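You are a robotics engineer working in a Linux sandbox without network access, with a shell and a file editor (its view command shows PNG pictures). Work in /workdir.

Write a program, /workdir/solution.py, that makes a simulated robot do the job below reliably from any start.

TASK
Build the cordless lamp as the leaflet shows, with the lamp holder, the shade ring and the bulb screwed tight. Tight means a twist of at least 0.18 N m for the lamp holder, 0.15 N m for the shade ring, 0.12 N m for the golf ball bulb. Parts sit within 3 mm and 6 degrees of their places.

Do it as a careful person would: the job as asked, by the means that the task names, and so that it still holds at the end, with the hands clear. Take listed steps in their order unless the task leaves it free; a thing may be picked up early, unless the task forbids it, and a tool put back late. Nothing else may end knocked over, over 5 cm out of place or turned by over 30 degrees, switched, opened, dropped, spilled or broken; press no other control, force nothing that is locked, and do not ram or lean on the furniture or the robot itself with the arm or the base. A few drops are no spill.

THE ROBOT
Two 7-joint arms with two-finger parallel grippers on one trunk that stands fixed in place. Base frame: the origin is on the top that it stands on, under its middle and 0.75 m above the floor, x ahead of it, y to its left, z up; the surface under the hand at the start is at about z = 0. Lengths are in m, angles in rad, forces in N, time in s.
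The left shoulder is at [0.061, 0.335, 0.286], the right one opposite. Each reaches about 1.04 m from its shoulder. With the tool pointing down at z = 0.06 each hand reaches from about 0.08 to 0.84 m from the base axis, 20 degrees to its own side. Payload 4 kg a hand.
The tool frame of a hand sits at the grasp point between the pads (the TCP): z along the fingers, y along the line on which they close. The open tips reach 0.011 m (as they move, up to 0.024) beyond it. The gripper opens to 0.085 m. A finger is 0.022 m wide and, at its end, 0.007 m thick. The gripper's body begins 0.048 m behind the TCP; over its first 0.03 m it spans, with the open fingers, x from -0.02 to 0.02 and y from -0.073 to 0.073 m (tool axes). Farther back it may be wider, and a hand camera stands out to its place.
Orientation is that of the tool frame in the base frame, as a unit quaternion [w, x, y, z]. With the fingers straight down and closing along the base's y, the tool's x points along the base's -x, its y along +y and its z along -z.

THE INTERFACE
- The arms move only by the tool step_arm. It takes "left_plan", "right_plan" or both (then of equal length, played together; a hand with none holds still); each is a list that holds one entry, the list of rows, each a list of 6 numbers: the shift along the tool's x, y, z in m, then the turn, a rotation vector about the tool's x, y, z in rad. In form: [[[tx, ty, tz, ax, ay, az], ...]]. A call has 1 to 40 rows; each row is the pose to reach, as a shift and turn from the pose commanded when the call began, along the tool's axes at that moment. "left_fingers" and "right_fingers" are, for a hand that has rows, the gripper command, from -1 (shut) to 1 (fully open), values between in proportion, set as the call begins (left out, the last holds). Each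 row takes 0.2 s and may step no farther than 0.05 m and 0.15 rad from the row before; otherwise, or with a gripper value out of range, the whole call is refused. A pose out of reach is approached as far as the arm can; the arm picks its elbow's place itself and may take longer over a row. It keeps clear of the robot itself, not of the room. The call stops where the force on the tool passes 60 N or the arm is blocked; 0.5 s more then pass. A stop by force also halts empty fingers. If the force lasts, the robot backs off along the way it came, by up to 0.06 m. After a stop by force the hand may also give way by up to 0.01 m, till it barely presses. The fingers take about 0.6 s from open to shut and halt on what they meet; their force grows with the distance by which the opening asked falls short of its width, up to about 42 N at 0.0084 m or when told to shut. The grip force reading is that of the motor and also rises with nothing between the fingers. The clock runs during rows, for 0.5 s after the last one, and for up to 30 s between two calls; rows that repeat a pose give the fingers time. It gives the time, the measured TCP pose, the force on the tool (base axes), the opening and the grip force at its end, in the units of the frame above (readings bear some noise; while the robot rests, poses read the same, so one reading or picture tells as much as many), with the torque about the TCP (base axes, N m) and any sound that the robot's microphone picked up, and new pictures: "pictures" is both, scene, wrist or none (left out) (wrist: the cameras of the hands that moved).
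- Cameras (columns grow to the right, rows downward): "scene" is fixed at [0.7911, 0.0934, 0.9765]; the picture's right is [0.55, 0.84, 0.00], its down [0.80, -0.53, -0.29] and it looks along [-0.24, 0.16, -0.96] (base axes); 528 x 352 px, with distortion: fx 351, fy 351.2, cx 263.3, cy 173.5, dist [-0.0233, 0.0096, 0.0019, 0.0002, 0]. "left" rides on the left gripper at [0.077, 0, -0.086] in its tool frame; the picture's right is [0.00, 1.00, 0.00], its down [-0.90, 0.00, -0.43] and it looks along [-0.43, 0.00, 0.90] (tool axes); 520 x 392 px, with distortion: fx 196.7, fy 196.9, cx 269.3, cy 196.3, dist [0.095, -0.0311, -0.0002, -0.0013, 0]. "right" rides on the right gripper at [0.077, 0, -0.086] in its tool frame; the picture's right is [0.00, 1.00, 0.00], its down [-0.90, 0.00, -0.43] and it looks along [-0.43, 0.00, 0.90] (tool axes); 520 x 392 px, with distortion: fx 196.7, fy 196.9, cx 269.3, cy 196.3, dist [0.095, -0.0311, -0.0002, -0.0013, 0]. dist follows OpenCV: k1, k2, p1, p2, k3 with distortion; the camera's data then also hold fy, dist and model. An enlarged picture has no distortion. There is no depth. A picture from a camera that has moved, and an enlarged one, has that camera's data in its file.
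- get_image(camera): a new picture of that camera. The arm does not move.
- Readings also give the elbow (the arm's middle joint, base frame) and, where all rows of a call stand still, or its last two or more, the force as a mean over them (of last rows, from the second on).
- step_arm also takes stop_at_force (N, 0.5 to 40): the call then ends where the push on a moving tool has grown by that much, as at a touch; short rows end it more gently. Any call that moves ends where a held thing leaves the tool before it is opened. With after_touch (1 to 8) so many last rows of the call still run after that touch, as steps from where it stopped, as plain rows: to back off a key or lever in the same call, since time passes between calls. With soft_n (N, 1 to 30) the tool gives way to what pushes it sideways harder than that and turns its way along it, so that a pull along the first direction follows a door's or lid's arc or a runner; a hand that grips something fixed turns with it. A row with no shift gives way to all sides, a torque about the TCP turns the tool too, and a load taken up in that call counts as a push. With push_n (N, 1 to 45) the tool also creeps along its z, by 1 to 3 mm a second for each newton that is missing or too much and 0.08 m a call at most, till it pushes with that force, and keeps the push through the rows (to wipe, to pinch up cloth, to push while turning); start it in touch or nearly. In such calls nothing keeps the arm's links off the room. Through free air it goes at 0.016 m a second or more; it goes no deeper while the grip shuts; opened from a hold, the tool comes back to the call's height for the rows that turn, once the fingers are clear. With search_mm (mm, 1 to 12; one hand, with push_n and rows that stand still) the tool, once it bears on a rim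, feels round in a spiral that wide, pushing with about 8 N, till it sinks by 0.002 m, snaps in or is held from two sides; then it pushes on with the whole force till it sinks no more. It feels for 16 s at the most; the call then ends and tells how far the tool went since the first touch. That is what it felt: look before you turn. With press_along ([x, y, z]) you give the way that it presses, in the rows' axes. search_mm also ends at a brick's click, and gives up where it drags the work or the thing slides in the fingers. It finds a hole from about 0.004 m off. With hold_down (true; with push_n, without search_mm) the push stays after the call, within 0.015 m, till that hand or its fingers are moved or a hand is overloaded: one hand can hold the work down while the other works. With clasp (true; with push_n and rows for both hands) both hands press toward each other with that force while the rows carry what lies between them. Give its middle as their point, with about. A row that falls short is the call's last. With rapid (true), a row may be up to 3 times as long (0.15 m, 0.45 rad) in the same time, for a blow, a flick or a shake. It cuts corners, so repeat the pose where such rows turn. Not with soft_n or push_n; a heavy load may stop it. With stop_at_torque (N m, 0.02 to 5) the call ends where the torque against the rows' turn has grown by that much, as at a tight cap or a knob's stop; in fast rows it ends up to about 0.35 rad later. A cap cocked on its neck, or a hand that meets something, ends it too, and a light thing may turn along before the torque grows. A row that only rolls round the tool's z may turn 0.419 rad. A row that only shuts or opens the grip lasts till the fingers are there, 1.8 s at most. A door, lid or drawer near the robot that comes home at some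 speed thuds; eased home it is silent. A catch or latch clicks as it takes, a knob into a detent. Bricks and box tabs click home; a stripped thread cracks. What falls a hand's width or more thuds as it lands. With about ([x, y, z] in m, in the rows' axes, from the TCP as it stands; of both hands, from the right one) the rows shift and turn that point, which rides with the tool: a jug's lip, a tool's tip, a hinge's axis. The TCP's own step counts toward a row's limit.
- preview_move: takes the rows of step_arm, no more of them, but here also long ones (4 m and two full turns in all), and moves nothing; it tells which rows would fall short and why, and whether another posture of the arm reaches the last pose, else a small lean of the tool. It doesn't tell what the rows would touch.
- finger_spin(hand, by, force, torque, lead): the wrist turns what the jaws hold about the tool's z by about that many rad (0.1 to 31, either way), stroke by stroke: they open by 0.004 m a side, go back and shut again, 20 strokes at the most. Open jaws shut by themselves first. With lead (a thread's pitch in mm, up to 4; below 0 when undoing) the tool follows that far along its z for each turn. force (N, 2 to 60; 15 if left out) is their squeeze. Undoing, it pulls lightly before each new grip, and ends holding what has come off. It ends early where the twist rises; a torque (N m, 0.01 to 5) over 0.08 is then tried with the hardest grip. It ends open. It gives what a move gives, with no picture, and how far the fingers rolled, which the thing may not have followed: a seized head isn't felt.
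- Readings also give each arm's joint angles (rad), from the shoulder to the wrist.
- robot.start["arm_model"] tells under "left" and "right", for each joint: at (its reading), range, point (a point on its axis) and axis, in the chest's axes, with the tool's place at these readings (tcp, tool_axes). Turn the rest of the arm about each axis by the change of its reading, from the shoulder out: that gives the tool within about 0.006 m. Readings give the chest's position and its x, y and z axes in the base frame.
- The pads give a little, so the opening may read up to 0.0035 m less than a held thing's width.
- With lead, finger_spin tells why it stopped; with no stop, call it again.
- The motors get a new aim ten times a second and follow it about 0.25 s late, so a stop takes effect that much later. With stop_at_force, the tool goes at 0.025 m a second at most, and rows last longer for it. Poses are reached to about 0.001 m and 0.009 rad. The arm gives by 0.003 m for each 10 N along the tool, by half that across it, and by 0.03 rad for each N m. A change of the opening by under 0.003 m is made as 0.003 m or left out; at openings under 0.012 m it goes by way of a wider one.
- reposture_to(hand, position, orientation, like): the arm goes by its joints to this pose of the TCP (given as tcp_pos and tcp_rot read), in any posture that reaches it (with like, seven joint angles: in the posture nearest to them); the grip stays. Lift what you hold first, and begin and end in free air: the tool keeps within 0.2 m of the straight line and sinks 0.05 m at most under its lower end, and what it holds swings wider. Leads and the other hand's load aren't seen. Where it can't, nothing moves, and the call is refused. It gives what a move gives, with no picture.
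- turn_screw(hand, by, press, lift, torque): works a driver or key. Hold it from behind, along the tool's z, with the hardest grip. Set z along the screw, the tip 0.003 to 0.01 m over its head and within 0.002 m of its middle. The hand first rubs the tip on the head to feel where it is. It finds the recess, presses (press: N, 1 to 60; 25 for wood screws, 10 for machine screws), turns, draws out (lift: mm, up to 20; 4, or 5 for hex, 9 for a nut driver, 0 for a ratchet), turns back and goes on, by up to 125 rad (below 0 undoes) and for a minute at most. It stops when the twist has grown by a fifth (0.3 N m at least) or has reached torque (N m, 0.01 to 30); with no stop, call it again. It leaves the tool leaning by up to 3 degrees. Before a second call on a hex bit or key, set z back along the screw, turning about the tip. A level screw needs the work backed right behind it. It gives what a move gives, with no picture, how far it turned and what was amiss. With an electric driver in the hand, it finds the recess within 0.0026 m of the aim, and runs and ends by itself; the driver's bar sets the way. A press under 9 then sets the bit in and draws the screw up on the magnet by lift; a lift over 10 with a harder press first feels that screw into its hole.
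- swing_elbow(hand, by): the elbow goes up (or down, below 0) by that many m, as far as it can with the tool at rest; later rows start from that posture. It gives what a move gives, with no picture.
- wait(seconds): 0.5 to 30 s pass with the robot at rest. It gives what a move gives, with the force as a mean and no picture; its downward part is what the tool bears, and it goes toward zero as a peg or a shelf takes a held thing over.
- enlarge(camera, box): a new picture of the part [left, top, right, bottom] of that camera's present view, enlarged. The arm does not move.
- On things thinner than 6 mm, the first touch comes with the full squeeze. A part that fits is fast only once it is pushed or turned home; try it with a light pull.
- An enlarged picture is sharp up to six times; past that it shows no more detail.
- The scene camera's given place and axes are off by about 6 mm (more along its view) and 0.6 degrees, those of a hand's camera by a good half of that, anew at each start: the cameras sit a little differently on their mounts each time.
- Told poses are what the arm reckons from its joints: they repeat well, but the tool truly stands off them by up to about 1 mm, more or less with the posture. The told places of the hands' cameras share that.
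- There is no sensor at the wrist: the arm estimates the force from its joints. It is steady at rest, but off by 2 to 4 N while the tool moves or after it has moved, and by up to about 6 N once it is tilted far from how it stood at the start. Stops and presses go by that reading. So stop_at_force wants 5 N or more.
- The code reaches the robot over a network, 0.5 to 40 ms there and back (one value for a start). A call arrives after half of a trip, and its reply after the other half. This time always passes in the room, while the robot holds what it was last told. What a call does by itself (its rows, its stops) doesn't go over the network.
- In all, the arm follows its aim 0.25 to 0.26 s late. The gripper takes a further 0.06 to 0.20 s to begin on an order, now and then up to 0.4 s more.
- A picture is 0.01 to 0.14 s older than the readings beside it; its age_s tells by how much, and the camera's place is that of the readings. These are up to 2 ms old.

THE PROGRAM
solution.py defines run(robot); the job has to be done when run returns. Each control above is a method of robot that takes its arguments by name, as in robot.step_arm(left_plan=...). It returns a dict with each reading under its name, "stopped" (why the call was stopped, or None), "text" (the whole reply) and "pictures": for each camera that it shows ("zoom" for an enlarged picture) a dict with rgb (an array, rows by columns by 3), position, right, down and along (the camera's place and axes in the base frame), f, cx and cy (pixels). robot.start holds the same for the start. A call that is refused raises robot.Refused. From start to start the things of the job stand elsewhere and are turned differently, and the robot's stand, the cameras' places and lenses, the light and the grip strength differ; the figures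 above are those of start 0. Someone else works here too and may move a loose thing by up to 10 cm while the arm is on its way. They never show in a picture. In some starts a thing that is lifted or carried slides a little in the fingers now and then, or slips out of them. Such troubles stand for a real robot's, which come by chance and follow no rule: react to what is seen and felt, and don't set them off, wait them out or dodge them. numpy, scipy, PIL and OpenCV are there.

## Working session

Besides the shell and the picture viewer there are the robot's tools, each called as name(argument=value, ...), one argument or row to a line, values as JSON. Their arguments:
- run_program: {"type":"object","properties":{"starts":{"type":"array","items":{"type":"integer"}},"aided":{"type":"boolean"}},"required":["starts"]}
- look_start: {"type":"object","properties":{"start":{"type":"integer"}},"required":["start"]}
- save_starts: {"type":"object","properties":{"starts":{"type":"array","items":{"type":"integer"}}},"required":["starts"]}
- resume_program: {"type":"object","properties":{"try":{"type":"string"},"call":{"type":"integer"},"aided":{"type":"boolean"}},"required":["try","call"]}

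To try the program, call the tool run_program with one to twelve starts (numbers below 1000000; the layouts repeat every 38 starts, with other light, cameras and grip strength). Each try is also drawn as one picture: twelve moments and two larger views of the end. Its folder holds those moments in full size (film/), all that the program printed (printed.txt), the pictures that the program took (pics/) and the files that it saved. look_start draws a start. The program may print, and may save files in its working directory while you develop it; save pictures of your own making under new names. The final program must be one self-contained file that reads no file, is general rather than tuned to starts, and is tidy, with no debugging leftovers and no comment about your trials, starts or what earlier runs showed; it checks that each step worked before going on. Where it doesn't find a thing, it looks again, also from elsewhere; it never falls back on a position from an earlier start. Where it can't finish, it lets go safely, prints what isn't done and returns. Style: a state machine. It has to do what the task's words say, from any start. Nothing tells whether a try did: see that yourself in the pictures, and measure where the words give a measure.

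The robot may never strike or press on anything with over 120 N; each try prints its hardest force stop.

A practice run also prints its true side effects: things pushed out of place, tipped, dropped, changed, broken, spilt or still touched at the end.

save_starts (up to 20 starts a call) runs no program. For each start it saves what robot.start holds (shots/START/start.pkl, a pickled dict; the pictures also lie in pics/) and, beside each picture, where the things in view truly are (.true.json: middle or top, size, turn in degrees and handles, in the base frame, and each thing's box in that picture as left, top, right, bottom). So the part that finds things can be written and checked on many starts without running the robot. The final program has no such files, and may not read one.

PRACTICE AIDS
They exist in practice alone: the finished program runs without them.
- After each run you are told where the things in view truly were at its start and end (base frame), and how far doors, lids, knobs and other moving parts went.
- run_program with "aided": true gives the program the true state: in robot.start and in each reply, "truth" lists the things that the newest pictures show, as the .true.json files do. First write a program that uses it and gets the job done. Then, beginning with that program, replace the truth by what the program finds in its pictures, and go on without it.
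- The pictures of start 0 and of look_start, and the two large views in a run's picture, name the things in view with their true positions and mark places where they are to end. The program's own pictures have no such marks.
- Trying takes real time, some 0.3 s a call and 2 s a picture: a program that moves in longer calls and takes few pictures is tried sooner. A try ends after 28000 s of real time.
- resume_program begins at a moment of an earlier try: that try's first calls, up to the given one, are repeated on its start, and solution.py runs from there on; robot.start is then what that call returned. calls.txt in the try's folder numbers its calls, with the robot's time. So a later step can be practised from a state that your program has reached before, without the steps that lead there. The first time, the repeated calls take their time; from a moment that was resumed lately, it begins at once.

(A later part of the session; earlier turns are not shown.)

run_program(
  starts=[54,55,56,58,59,60,61,62,63,64,65,66],
)

```text
start 54: the program ran to its end; ended at 875 s after 452 calls; force stops 0; side effects: none; picture: runs/027_start54/film.png
truly, at the start (base frame, m): lamp base middle [0.39, -0.429, 0.114], turned 38.0 degrees; foot collar middle [0.316, -0.586, 0.014], turned 43.0 degrees; large crystal ball middle [0.083, -0.525, 0.031], turned 114.0 degrees; spacer middle [0.202, -0.691, 0.011], turned 43.0 degrees; medium crystal ball middle [0.209, -0.594, 0.027], turned 129.0 degrees; spacer middle [0.19, -0.443, 0.011], turned 43.0 degrees; small crystal ball middle [0.221, -0.507, 0.022], turned -59.0 degrees; neck sleeve middle [0.172, -0.658, 0.017], turned -117.0 degrees; drum shade middle [0.51, -0.215, 0.05], turned -76.0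 degrees; lamp holder middle [0.546, -0.401, 0.034], turned 41.0 degrees; shade ring middle [0.607, -0.348, 0.013], turned 41.0 degrees; golf ball bulb middle [0.696, -0.272, 0.025], turned -147.0 degrees; cordless lamp leaflet middle [0.273, -0.091, 0.133], turned 40.0 degrees; teal shorts middle [0.649, 0.03, 0.036], its own corners (two of the hem, then the upper outer ends) [[0.586, 0.029, 0.006], [0.671, -0.043, 0.006], [0.664, -0.071, 0.03], [0.551, 0.004, 0.01]], the middle of its top edge [0.696, -0.042, 0.05], 19% lying open; lamp shade tray middle [0.541, -0.273, 0.012], turned 41.0 degrees; lamp stem tray middle [0.193, -0.563, 0.008], turned 43.0 degrees
truly, at the end (base frame, m): lamp base middle [0.39, -0.429, 0.114], turned 24.0 degrees; foot collar middle [0.389, -0.429, 0.029], turned -94.0 degrees; large crystal ball middle [0.389, -0.428, 0.064], turned 44.0 degrees; spacer middle [0.39, -0.428, 0.151], turned 94.0 degrees; medium crystal ball middle [0.39, -0.429, 0.123], turned -179.0 degrees; spacer middle [0.39, -0.429, 0.096], turned 167.0 degrees; small crystal ball middle [0.389, -0.429, 0.174], turned -79.0 degrees; drum shade middle [0.389, -0.43, 0.262], turned -99.0 degrees; lamp holder middle [0.39, -0.429, 0.244], turned -78.0 degrees; shade ring middle [0.39, -0.429, 0.26], turned 95.0 degrees; golf ball bulb middle [0.546, -0.205, 0.023], turned -91.0 degrees
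Not done: bulb

start 55: the program ran to its end; ended at 901 s after 243 calls; force stops 0; side effects: none; picture: runs/027_start55/film.png
truly, at the start (base frame, m): lamp base middle [0.472, 0.244, 0.114], turned 121.0 degrees; foot collar middle [0.667, 0.164, 0.014], turned 126.0 degrees; large crystal ball middle [0.596, -0.089, 0.031], turned 157.0 degrees; spacer middle [0.757, 0.038, 0.011], turned 126.0 degrees; medium crystal ball middle [0.643, 0.011, 0.027], turned 19.0 degrees; spacer middle [0.509, 0.058, 0.011], turned 126.0 degrees; small crystal ball middle [0.611, 0.207, 0.017], turned 118.0 degrees; neck sleeve middle [0.71, 0.103, 0.017], turned 126.0 degrees; drum shade middle [0.303, 0.438, 0.05], turned -93.0 degrees; lamp holder middle [0.505, 0.43, 0.034], turned 126.0 degrees; shade ring middle [0.44, 0.536, 0.013], turned 96.0 degrees; golf ball bulb middle [0.405, 0.592, 0.022], turned 93.0 degrees; cordless lamp leaflet middle [0.243, 0.07, 0.133], turned 119.0 degrees; lamp shade tray middle [0.377, 0.437, 0.012], turned 126.0 degrees; lamp stem tray middle [0.629, 0.045, 0.008], turned 126.0 degrees; teal shorts middle [0.099, 0.573, 0.036], its own corners (two of the hem, then the upper outer ends) [[0.091, 0.511, 0.006], [0.173, 0.586, 0.006], [0.2, 0.575, 0.03], [0.111, 0.473, 0.01]], the middle of its top edge [0.176, 0.611, 0.05], 19% lying open
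truly, at the end (base frame, m): lamp base middle [0.472, 0.243, 0.114], turned 121.0 degrees; foot collar middle [0.473, 0.243, 0.029], turned 81.0 degrees; large crystal ball middle [0.472, 0.243, 0.064], turned 129.0 degrees; spacer middle [0.757, 0.038, 0.011], turned 126.0 degrees; medium crystal ball middle [0.643, 0.011, 0.027], turned 19.0 degrees; spacer middle [0.509, 0.058, 0.011], turned 126.0 degrees; small crystal ball middle [0.611, 0.207, 0.017], turned 118.0 degrees; neck sleeve middle [0.71, 0.103, 0.017], turned 126.0 degrees; drum shade middle [0.303, 0.438, 0.05], turned -93.0 degrees; lamp holder middle [0.505, 0.43, 0.034], turned 126.0 degrees; shade ring middle [0.44, 0.536, 0.013], turned 96.0 degrees; golf ball bulb middle [0.405, 0.592, 0.022], turned 93.0 degrees
Not done: large ball, spacer, medium ball, spacer, small ball, neck sleeve, lamp holder, shade, shade ring, bulb

start 56: the program ran to its end; ended at 998 s after 527 calls; force stops 0; side effects: none; picture: runs/027_start56/film.png
truly, at the start (base frame, m): lamp base middle [0.493, -0.358, 0.114], turned 38.0 degrees; foot collar middle [0.452, -0.563, 0.014], turned 44.0 degrees; large crystal ball middle [0.266, -0.478, 0.031], turned 44.0 degrees; spacer middle [0.327, -0.635, 0.011], turned -175.0 degrees; medium crystal ball middle [0.225, -0.565, 0.027], turned 127.0 degrees; spacer middle [0.324, -0.423, 0.011], turned 44.0 degrees; small crystal ball middle [0.372, -0.501, 0.022], turned 44.0 degrees; neck sleeve middle [0.264, -0.679, 0.012], turned -119.0 degrees; drum shade middle [0.641, -0.197, 0.05], turned 44.0 degrees; lamp holder middle [0.691, -0.364, 0.034], turned 44.0 degrees; shade ring middle [0.768, -0.3, 0.013], turned 139.0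 degrees; golf ball bulb middle [0.839, -0.255, 0.022], turned -49.0 degrees; cordless lamp leaflet middle [0.359, -0.096, 0.133], turned 34.0 degrees; lamp stem tray middle [0.329, -0.543, 0.008], turned 44.0 degrees; lamp shade tray middle [0.679, -0.237, 0.012], turned 44.0 degrees
truly, at the end (base frame, m): lamp base middle [0.494, -0.358, 0.114], turned -17.0 degrees; medium crystal ball middle [0.493, -0.357, 0.123], turned -39.0 degrees; spacer middle [0.494, -0.358, 0.096], turned -34.0 degrees; small crystal ball middle [0.494, -0.357, 0.174], turned -24.0 degrees; neck sleeve middle [0.494, -0.358, 0.203], turned 48.0 degrees; drum shade middle [0.493, -0.358, 0.262], turned -135.0 degrees; lamp holder middle [0.494, -0.358, 0.244], turned -30.0 degrees; shade ring middle [0.494, -0.358, 0.26], turned -14.0 degrees; golf ball bulb middle [0.494, -0.358, 0.282], turned -90.0 degrees
The lamp is built.

start 58: the program ran to its end; ended at 901 s after 492 calls; force stops 0; side effects: none; picture: runs/027_start58/film.png
truly, at the start (base frame, m): lamp base middle [0.418, 0.299, 0.114], turned 43.0 degrees; foot collar middle [0.606, 0.271, 0.014], turned 140.0 degrees; large crystal ball middle [0.556, 0.034, 0.031], turned 178.0 degrees; spacer middle [0.716, 0.145, 0.011], turned -34.0 degrees; medium crystal ball middle [0.624, 0.149, 0.027], turned -89.0 degrees; spacer middle [0.481, 0.128, 0.011], turned 140.0 degrees; small crystal ball middle [0.57, 0.199, 0.022], turned -153.0 degrees; neck sleeve middle [0.763, 0.134, 0.012], turned 75.0 degrees; drum shade middle [0.212, 0.463, 0.05], turned -30.0 degrees; lamp holder middle [0.379, 0.498, 0.034], turned 141.0 degrees; shade ring middle [0.317, 0.548, 0.013], turned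 141.0 degrees; golf ball bulb middle [0.254, 0.598, 0.032], turned 141.0 degrees; cordless lamp leaflet middle [0.239, 0.065, 0.133], turned 141.0 degrees; lamp shade tray middle [0.254, 0.47, 0.012], turned 141.0 degrees; lamp stem tray middle [0.6, 0.146, 0.008], turned 140.0 degrees
truly, at the end (base frame, m): lamp base middle [0.421, 0.301, 0.114], turned -11.0 degrees; foot collar middle [0.422, 0.301, 0.029], turned 48.0 degrees; large crystal ball middle [0.422, 0.301, 0.064], turned 112.0 degrees; medium crystal ball middle [0.422, 0.301, 0.123], turned -175.0 degrees; spacer middle [0.422, 0.302, 0.096], turned 155.0 degrees; small crystal ball middle [0.421, 0.301, 0.174], turned 140.0 degrees; neck sleeve middle [0.421, 0.301, 0.203], turned 150.0 degrees; drum shade middle [0.42, 0.301, 0.262], turned 110.0 degrees; lamp holder middle [0.421, 0.301, 0.244], turned -40.0 degrees; shade ring middle [0.421, 0.301, 0.26], turned -138.0 degrees; golf ball bulb middle [0.421, 0.301, 0.282], turned -3.0 degrees
The lamp is built.

start 59: the program ran to its end; ended at 1115 s after 582 calls; force stops 0; side effects: none; picture: runs/027_start59/film.png
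truly, at the start (base frame, m): lamp base middle [0.514, -0.325, 0.114], turned 13.0 degrees; foot collar middle [0.573, -0.563, 0.014], turned 50.0 degrees; large crystal ball middle [0.335, -0.52, 0.031], turned 159.0 degrees; spacer middle [0.493, -0.648, 0.011], turned 60.0 degrees; medium crystal ball middle [0.458, -0.572, 0.027], turned -165.0 degrees; spacer middle [0.43, -0.438, 0.011], turned 50.0 degrees; small crystal ball middle [0.519, -0.511, 0.022], turned -7.0 degrees; neck sleeve middle [0.495, -0.708, 0.017], turned 48.0 degrees; drum shade middle [0.693, -0.155, 0.05], turned 55.0 degrees; lamp holder middle [0.774, -0.309, 0.034], turned 55.0 degrees; shade ring middle [0.854, -0.244, 0.013], turned -5.0 degrees; golf ball bulb middle [0.898, -0.175, 0.023], turned -153.0 degrees; cordless lamp leaflet middle [0.357, -0.144, 0.133], turned 63.0 degrees; lamp stem tray middle [0.449, -0.557, 0.008], turned 50.0 degrees
truly, at the end (base frame, m): lamp base middle [0.518, -0.322, 0.114], turned -20.0 degrees; foot collar middle [0.519, -0.322, 0.029], turned -127.0 degrees; large crystal ball middle [0.518, -0.321, 0.064], turned -4.0 degrees; medium crystal ball middle [0.517, -0.321, 0.123], turned 10.0 degrees; spacer middle [0.518, -0.323, 0.096], turned -5.0 degrees; small crystal ball middle [0.518, -0.323, 0.174], turned 171.0 degrees; neck sleeve middle [0.517, -0.323, 0.203], turned -177.0 degrees; drum shade middle [0.519, -0.322, 0.262], turned 100.0 degrees; lamp holder middle [0.518, -0.322, 0.244], turned -64.0 degrees; shade ring middle [0.518, -0.322, 0.26], turned -4.0 degrees; golf ball bulb middle [0.518, -0.322, 0.282], turned -66.0 degrees
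The lamp is built.

start 60: the program ran to its end; ended at 974 s after 519 calls; force stops 0; side effects: none; picture: runs/027_start60/film.png
truly, at the start (base frame, m): lamp base middle [0.398, 0.194, 0.114], turned -151.0 degrees; foot collar middle [0.611, 0.155, 0.014], turned 124.0 degrees; large crystal ball middle [0.533, -0.094, 0.031], turned 41.0 degrees; spacer middle [0.698, 0.027, 0.011], turned 124.0 degrees; medium crystal ball middle [0.574, 0.021, 0.027], turned -79.0 degrees; spacer middle [0.451, 0.052, 0.011], turned 124.0 degrees; small crystal ball middle [0.534, 0.226, 0.017], turned 54.0 degrees; neck sleeve middle [0.702, -0.038, 0.012], turned -104.0 degrees; drum shade middle [0.275, 0.436, 0.05], turned -24.0 degrees; lamp holder middle [0.455, 0.424, 0.034], turned 124.0 degrees; shade ring middle [0.41, 0.49, 0.013], turned 124.0 degrees; golf ball bulb middle [0.4, 0.549, 0.021], turned -148.0 degrees; storm peg middle [0.499, -0.678, 0.243], turned -155.0 degrees; storm peg middle [0.533, -0.727, 0.243], turned -140.0 degrees; parcel label middle [0.5, -0.678, 0.125], turned -146.0 degrees; peg tray middle [0.55, -0.752, 0.237], turned -146.0 degrees
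truly, at the end (base frame, m): lamp base middle [0.397, 0.19, 0.114], turned 179.0 degrees; foot collar middle [0.397, 0.189, 0.029], turned 48.0 degrees; large crystal ball middle [0.397, 0.191, 0.064], turned -37.0 degrees; spacer middle [0.398, 0.19, 0.151], turned 37.0 degrees; medium crystal ball middle [0.397, 0.19, 0.123], turned -112.0 degrees; spacer middle [0.398, 0.189, 0.096], turned -117.0 degrees; small crystal ball middle [0.398, 0.19, 0.174], turned -166.0 degrees; neck sleeve middle [0.398, 0.19, 0.203], turned 165.0 degrees; drum shade middle [0.398, 0.189, 0.262], turned -59.0 degrees; lamp holder middle [0.397, 0.19, 0.244], turned 139.0 degrees; shade ring middle [0.397, 0.19, 0.26], turned 103.0 degrees; golf ball bulb middle [0.397, 0.19, 0.282], turned -155.0 degrees
The lamp is built.

start 61: the program ran to its end; ended at 1100 s after 535 calls; force stops 0; side effects: none; picture: runs/027_start61/film.png
truly, at the start (base frame, m): lamp base middle [0.352, -0.253, 0.114], turned 126.0 degrees; foot collar middle [0.423, -0.464, 0.014], turned 57.0 degrees; large crystal ball middle [0.185, -0.462, 0.031], turned 106.0 degrees; spacer middle [0.342, -0.517, 0.011], turned -6.0 degrees; medium crystal ball middle [0.292, -0.472, 0.027], turned -50.0 degrees; spacer middle [0.267, -0.356, 0.011], turned 57.0 degrees; small crystal ball middle [0.496, -0.316, 0.017], turned -170.0 degrees; neck sleeve middle [0.404, -0.549, 0.017], turned 61.0 degrees; drum shade middle [0.566, -0.025, 0.05], turned -50.0 degrees; lamp holder middle [0.614, -0.209, 0.034], turned 55.0 degrees; shade ring middle [0.659, -0.143, 0.013], turned 55.0 degrees; golf ball bulb middle [0.717, -0.114, 0.023], turned 171.0 degrees; lamp shade tray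 middle [0.577, -0.086, 0.012], turned 55.0 degrees; lamp stem tray middle [0.299, -0.472, 0.008], turned 57.0 degrees; teal shorts middle [0.598, 0.214, 0.036], its own corners (two of the hem, then the upper outer ends) [[0.537, 0.198, 0.006], [0.637, 0.149, 0.006], [0.637, 0.12, 0.03], [0.509, 0.165, 0.01]], the middle of its top edge [0.661, 0.156, 0.05], 19% lying open; cordless lamp leaflet middle [0.206, -0.057, 0.133], turned 50.0 degrees
truly, at the end (base frame, m): lamp base middle [0.355, -0.25, 0.114], turned 84.0 degrees; foot collar middle [0.355, -0.249, 0.029], turned 22.0 degrees; medium crystal ball middle [0.355, -0.25, 0.123], turned 172.0 degrees; small crystal ball middle [0.355, -0.25, 0.174], turned -16.0 degrees; neck sleeve middle [0.355, -0.249, 0.203], turned 36.0 degrees; drum shade middle [0.356, -0.25, 0.262], turned -161.0 degrees; lamp holder middle [0.355, -0.25, 0.244], turned 27.0 degrees; shade ring middle [0.355, -0.25, 0.26], turned 91.0 degrees; golf ball bulb middle [0.355, -0.25, 0.282], turned -151.0 degrees
The lamp is built.

start 62: the program ran to its end; ended at 1034 s after 529 calls; force stops 0; side effects: none; picture: runs/027_start62/film.png
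truly, at the start (base frame, m): lamp base middle [0.456, -0.308, 0.114], turned -146.0 degrees; foot collar middle [0.444, -0.479, 0.014], turned 55.0 degrees; large crystal ball middle [0.224, -0.406, 0.031], turned -126.0 degrees; spacer middle [0.323, -0.588, 0.011], turned 28.0 degrees; medium crystal ball middle [0.343, -0.498, 0.027], turned -135.0 degrees; spacer middle [0.29, -0.367, 0.011], turned 55.0 degrees; small crystal ball middle [0.382, -0.424, 0.022], turned -79.0 degrees; neck sleeve middle [0.321, -0.639, 0.012], turned 20.0 degrees; drum shade middle [0.563, -0.04, 0.05], turned 131.0 degrees; lamp holder middle [0.64, -0.232, 0.034], turned 54.0 degrees; shade ring middle [0.645, -0.158, 0.013], turned -126.0 degrees; golf ball bulb middle [0.698, -0.09, 0.023], turned 122.0 degrees; lamp stem tray middle [0.319, -0.484, 0.008], turned 55.0 degrees; cordless lamp leaflet middle [0.22, -0.093, 0.133], turned 56.0 degrees; lamp shade tray middle [0.606, -0.108, 0.012], turned 54.0 degrees
truly, at the end (base frame, m): lamp base middle [0.458, -0.307, 0.114], turned -165.0 degrees; foot collar middle [0.458, -0.306, 0.029], turned -87.0 degrees; large crystal ball middle [0.458, -0.306, 0.064], turned -176.0 degrees; medium crystal ball middle [0.458, -0.308, 0.123], turned 83.0 degrees; spacer middle [0.458, -0.307, 0.096], turned 88.0 degrees; small crystal ball middle [0.459, -0.308, 0.174], turned 136.0 degrees; neck sleeve middle [0.459, -0.307, 0.203], turned 55.0 degrees; drum shade middle [0.459, -0.307, 0.262], turned -39.0 degrees; lamp holder middle [0.458, -0.307, 0.244], turned 180.0 degrees; shade ring middle [0.458, -0.307, 0.26], turned -72.0 degrees; golf ball bulb middle [0.458, -0.307, 0.282], turned -112.0 degrees
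The lamp is built.

start 63: the program ran to its end; ended at 943 s after 513 calls; force stops 0; side effects: none; picture: runs/027_start63/film.png
truly, at the start (base frame, m): lamp base middle [0.496, 0.287, 0.114], turned 44.0 degrees; foot collar middle [0.685, 0.238, 0.014], turned 129.0 degrees; large crystal ball middle [0.582, 0.022, 0.031], turned -155.0 degrees; spacer middle [0.748, 0.132, 0.011], turned -112.0 degrees; medium crystal ball middle [0.653, 0.12, 0.027], turned -141.0 degrees; spacer middle [0.535, 0.122, 0.011], turned 129.0 degrees; small crystal ball middle [0.595, 0.165, 0.022], turned -87.0 degrees; neck sleeve middle [0.733, 0.18, 0.017], turned 129.0 degrees; drum shade middle [0.323, 0.42, 0.05], turned 136.0 degrees; lamp holder middle [0.488, 0.477, 0.034], turned 136.0 degrees; shade ring middle [0.348, 0.564, 0.013], turned -15.0 degrees; golf ball bulb middle [0.366, 0.613, 0.022], turned -110.0 degrees; cordless lamp leaflet middle [0.249, 0.132, 0.133], turned 132.0 degrees; lamp shade tray middle [0.361, 0.46, 0.012], turned 136.0 degrees; lamp stem tray middle [0.655, 0.116, 0.008], turned 129.0 degrees; teal shorts middle [0.067, 0.573, 0.036], its own corners (two of the hem, then the upper outer ends) [[0.067, 0.51, 0.006], [0.14, 0.595, 0.006], [0.168, 0.587, 0.03], [0.092, 0.475, 0.01]], the middle of its top edge [0.139, 0.62, 0.05], 19% lying open
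truly, at the end (base frame, m): lamp base middle [0.497, 0.287, 0.114], turned 10.0 degrees; foot collar middle [0.497, 0.287, 0.029], turned 36.0 degrees; large crystal ball middle [0.497, 0.287, 0.064], turned 170.0 degrees; spacer middle [0.497, 0.288, 0.151], turned -159.0 degrees; medium crystal ball middle [0.497, 0.288, 0.123], turned 122.0 degrees; spacer middle [0.497, 0.288, 0.096], turned -93.0 degrees; small crystal ball middle [0.497, 0.288, 0.174], turned -113.0 degrees; neck sleeve middle [0.497, 0.288, 0.203], turned 87.0 degrees; drum shade middle [0.497, 0.287, 0.262], turned -113.0 degrees; lamp holder middle [0.497, 0.287, 0.244], turned -54.0 degrees; shade ring middle [0.497, 0.287, 0.26], turned 98.0 degrees; golf ball bulb middle [0.497, 0.287, 0.282], turned -22.0 degrees; cordless lamp leaflet middle [0.249, 0.132, 0.133], turned 132.0 degrees
The lamp is built.

start 64: the program ran to its end; ended at 995 s after 536 calls; force stops 0; side effects: none; picture: runs/027_start64/film.png
truly, at the start (base frame, m): lamp base middle [0.43, 0.288, 0.114], turned 145.0 degrees; foot collar middle [0.656, 0.317, 0.014], turned 139.0 degrees; large crystal ball middle [0.56, 0.103, 0.031], turned 125.0 degrees; spacer middle [0.714, 0.21, 0.011], turned -133.0 degrees; medium crystal ball middle [0.654, 0.061, 0.027], turned 146.0 degrees; spacer middle [0.528, 0.177, 0.011], turned 139.0 degrees; small crystal ball middle [0.558, 0.231, 0.022], turned 132.0 degrees; neck sleeve middle [0.757, 0.277, 0.017], turned -87.0 degrees; drum shade middle [0.256, 0.475, 0.05], turned -89.0 degrees; lamp holder middle [0.437, 0.537, 0.034], turned 139.0 degrees; shade ring middle [0.395, 0.589, 0.013], turned -162.0 degrees; golf ball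 bulb middle [0.356, 0.647, 0.023], turned -58.0 degrees; cordless lamp leaflet middle [0.259, 0.132, 0.133], turned 133.0 degrees; lamp shade tray middle [0.311, 0.514, 0.012], turned 139.0 degrees; lamp stem tray middle [0.648, 0.192, 0.008], turned 139.0 degrees
truly, at the end (base frame, m): lamp base middle [0.433, 0.291, 0.114], turned 117.0 degrees; foot collar middle [0.434, 0.291, 0.029], turned 41.0 degrees; large crystal ball middle [0.434, 0.292, 0.064], turned 104.0 degrees; spacer middle [0.434, 0.291, 0.151], turned -175.0 degrees; medium crystal ball middle [0.434, 0.292, 0.123], turned 85.0 degrees; spacer middle [0.433, 0.292, 0.096], turned -94.0 degrees; small crystal ball middle [0.434, 0.292, 0.174], turned -119.0 degrees; neck sleeve middle [0.434, 0.292, 0.203], turned 100.0 degrees; drum shade middle [0.434, 0.291, 0.262], turned -1.0 degrees; lamp holder middle [0.433, 0.291, 0.244], turned 97.0 degrees; shade ring middle [0.433, 0.291, 0.26], turned 110.0 degrees; golf ball bulb middle [0.433, 0.291, 0.282], turned -97.0 degrees
The lamp is built.

start 65: the program ran to its end; ended at 999 s after 512 calls; force stops 0; side effects: none; picture: runs/027_start65/film.png
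truly, at the start (base frame, m): lamp base middle [0.483, -0.485, 0.114], turned -80.0 degrees; foot collar middle [0.4, -0.614, 0.014], turned 37.0 degrees; large crystal ball middle [0.18, -0.555, 0.031], turned 63.0 degrees; spacer middle [0.263, -0.679, 0.011], turned 179.0 degrees; medium crystal ball middle [0.28, -0.601, 0.027], turned 31.0 degrees; spacer middle [0.29, -0.459, 0.011], turned 37.0 degrees; small crystal ball middle [0.326, -0.504, 0.022], turned -162.0 degrees; neck sleeve middle [0.243, -0.754, 0.012], turned -125.0 degrees; drum shade middle [0.627, -0.271, 0.05], turned 35.0 degrees; lamp holder middle [0.652, -0.444, 0.034], turned 35.0 degrees; shade ring middle [0.714, -0.358, 0.013], turned -154.0 degrees; golf ball bulb middle [0.774, -0.319, 0.023], turned 119.0 degrees; cordless lamp leaflet middle [0.317, -0.173, 0.133], turned 40.0 degrees; lamp stem tray middle [0.28, -0.579, 0.008], turned 37.0 degrees
truly, at the end (base frame, m): lamp base middle [0.485, -0.488, 0.114], turned -126.0 degrees; foot collar middle [0.485, -0.488, 0.029], turned -153.0 degrees; large crystal ball middle [0.484, -0.488, 0.064], turned -57.0 degrees; medium crystal ball middle [0.486, -0.488, 0.123], turned 61.0 degrees; spacer middle [0.485, -0.488, 0.096], turned 26.0 degrees; small crystal ball middle [0.485, -0.489, 0.174], turned -23.0 degrees; neck sleeve middle [0.485, -0.489, 0.203], turned -124.0 degrees; drum shade middle [0.484, -0.489, 0.262], turned 117.0 degrees; lamp holder middle [0.485, -0.488, 0.244], turned -158.0 degrees; shade ring middle [0.485, -0.488, 0.26], turned -123.0 degrees; golf ball bulb middle [0.485, -0.488, 0.282], turned -40.0 degrees; cordless lamp leaflet middle [0.317, -0.173, 0.133], turned 40.0 degrees
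The lamp is built.

start 66: the program ran to its end; ended at 997 s after 504 calls; force stops 0; side effects: none; picture: runs/027_start66/film.png
truly, at the start (base frame, m): lamp base middle [0.397, -0.441, 0.114], turned -73.0 degrees; foot collar middle [0.315, -0.587, 0.014], turned 42.0 degrees; large crystal ball middle [0.132, -0.495, 0.031], turned 42.0 degrees; spacer middle [0.201, -0.636, 0.011], turned 20.0 degrees; medium crystal ball middle [0.102, -0.599, 0.027], turned 102.0 degrees; spacer middle [0.191, -0.442, 0.011], turned 42.0 degrees; small crystal ball middle [0.218, -0.493, 0.022], turned -63.0 degrees; neck sleeve middle [0.186, -0.76, 0.012], turned -53.0 degrees; drum shade middle [0.502, -0.213, 0.05], turned 41.0 degrees; lamp holder middle [0.544, -0.383, 0.034], turned 41.0 degrees; shade ring middle [0.632, -0.353, 0.013], turned -19.0 degrees; golf ball bulb middle [0.628, -0.262, 0.023], turned 138.0 degrees; cordless lamp leaflet middle [0.255, -0.105, 0.133], turned 34.0 degrees; lamp stem tray middle [0.192, -0.562, 0.008], turned 42.0 degrees; teal shorts middle [0.658, 0.023, 0.036], its own corners (two of the hem, then the upper outer ends) [[0.595, 0.024, 0.006], [0.679, -0.05, 0.006], [0.671, -0.078, 0.03], [0.559, -0.001, 0.01]], the middle of its top edge [0.704, -0.05, 0.05], 19% lying open; lamp shade tray middle [0.538, -0.255, 0.012], turned 41.0 degrees
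truly, at the end (base frame, m): lamp base middle [0.397, -0.443, 0.114], turned -102.0 degrees; large crystal ball middle [0.398, -0.442, 0.064], turned -24.0 degrees; medium crystal ball middle [0.398, -0.442, 0.123], turned 160.0 degrees; small crystal ball middle [0.397, -0.443, 0.174], turned 70.0 degrees; neck sleeve middle [0.398, -0.442, 0.203], turned 114.0 degrees; drum shade middle [0.398, -0.443, 0.262], turned 14.0 degrees; lamp holder middle [0.397, -0.443, 0.244], turned -95.0 degrees; shade ring middle [0.397, -0.443, 0.26], turned 23.0 degrees; golf ball bulb middle [0.397, -0.443, 0.282], turned 50.0 degrees
The lamp is built.
```

```bash
cd /workdir && ls runs | tail -30
```

```text
024_start72
024_start73
024_start74
024_start75
025_start70
025_start74
026_start108
026_start41
026_start42
026_start45
026_start48
026_start49
026_start50
026_start51
026_start52
026_start53
026_start57
026_start74
027_start54
027_start55
027_start56
027_start58
027_start59
027_start60
027_start61
027_start62
027_start63
027_start64
027_start65
027_start66
```

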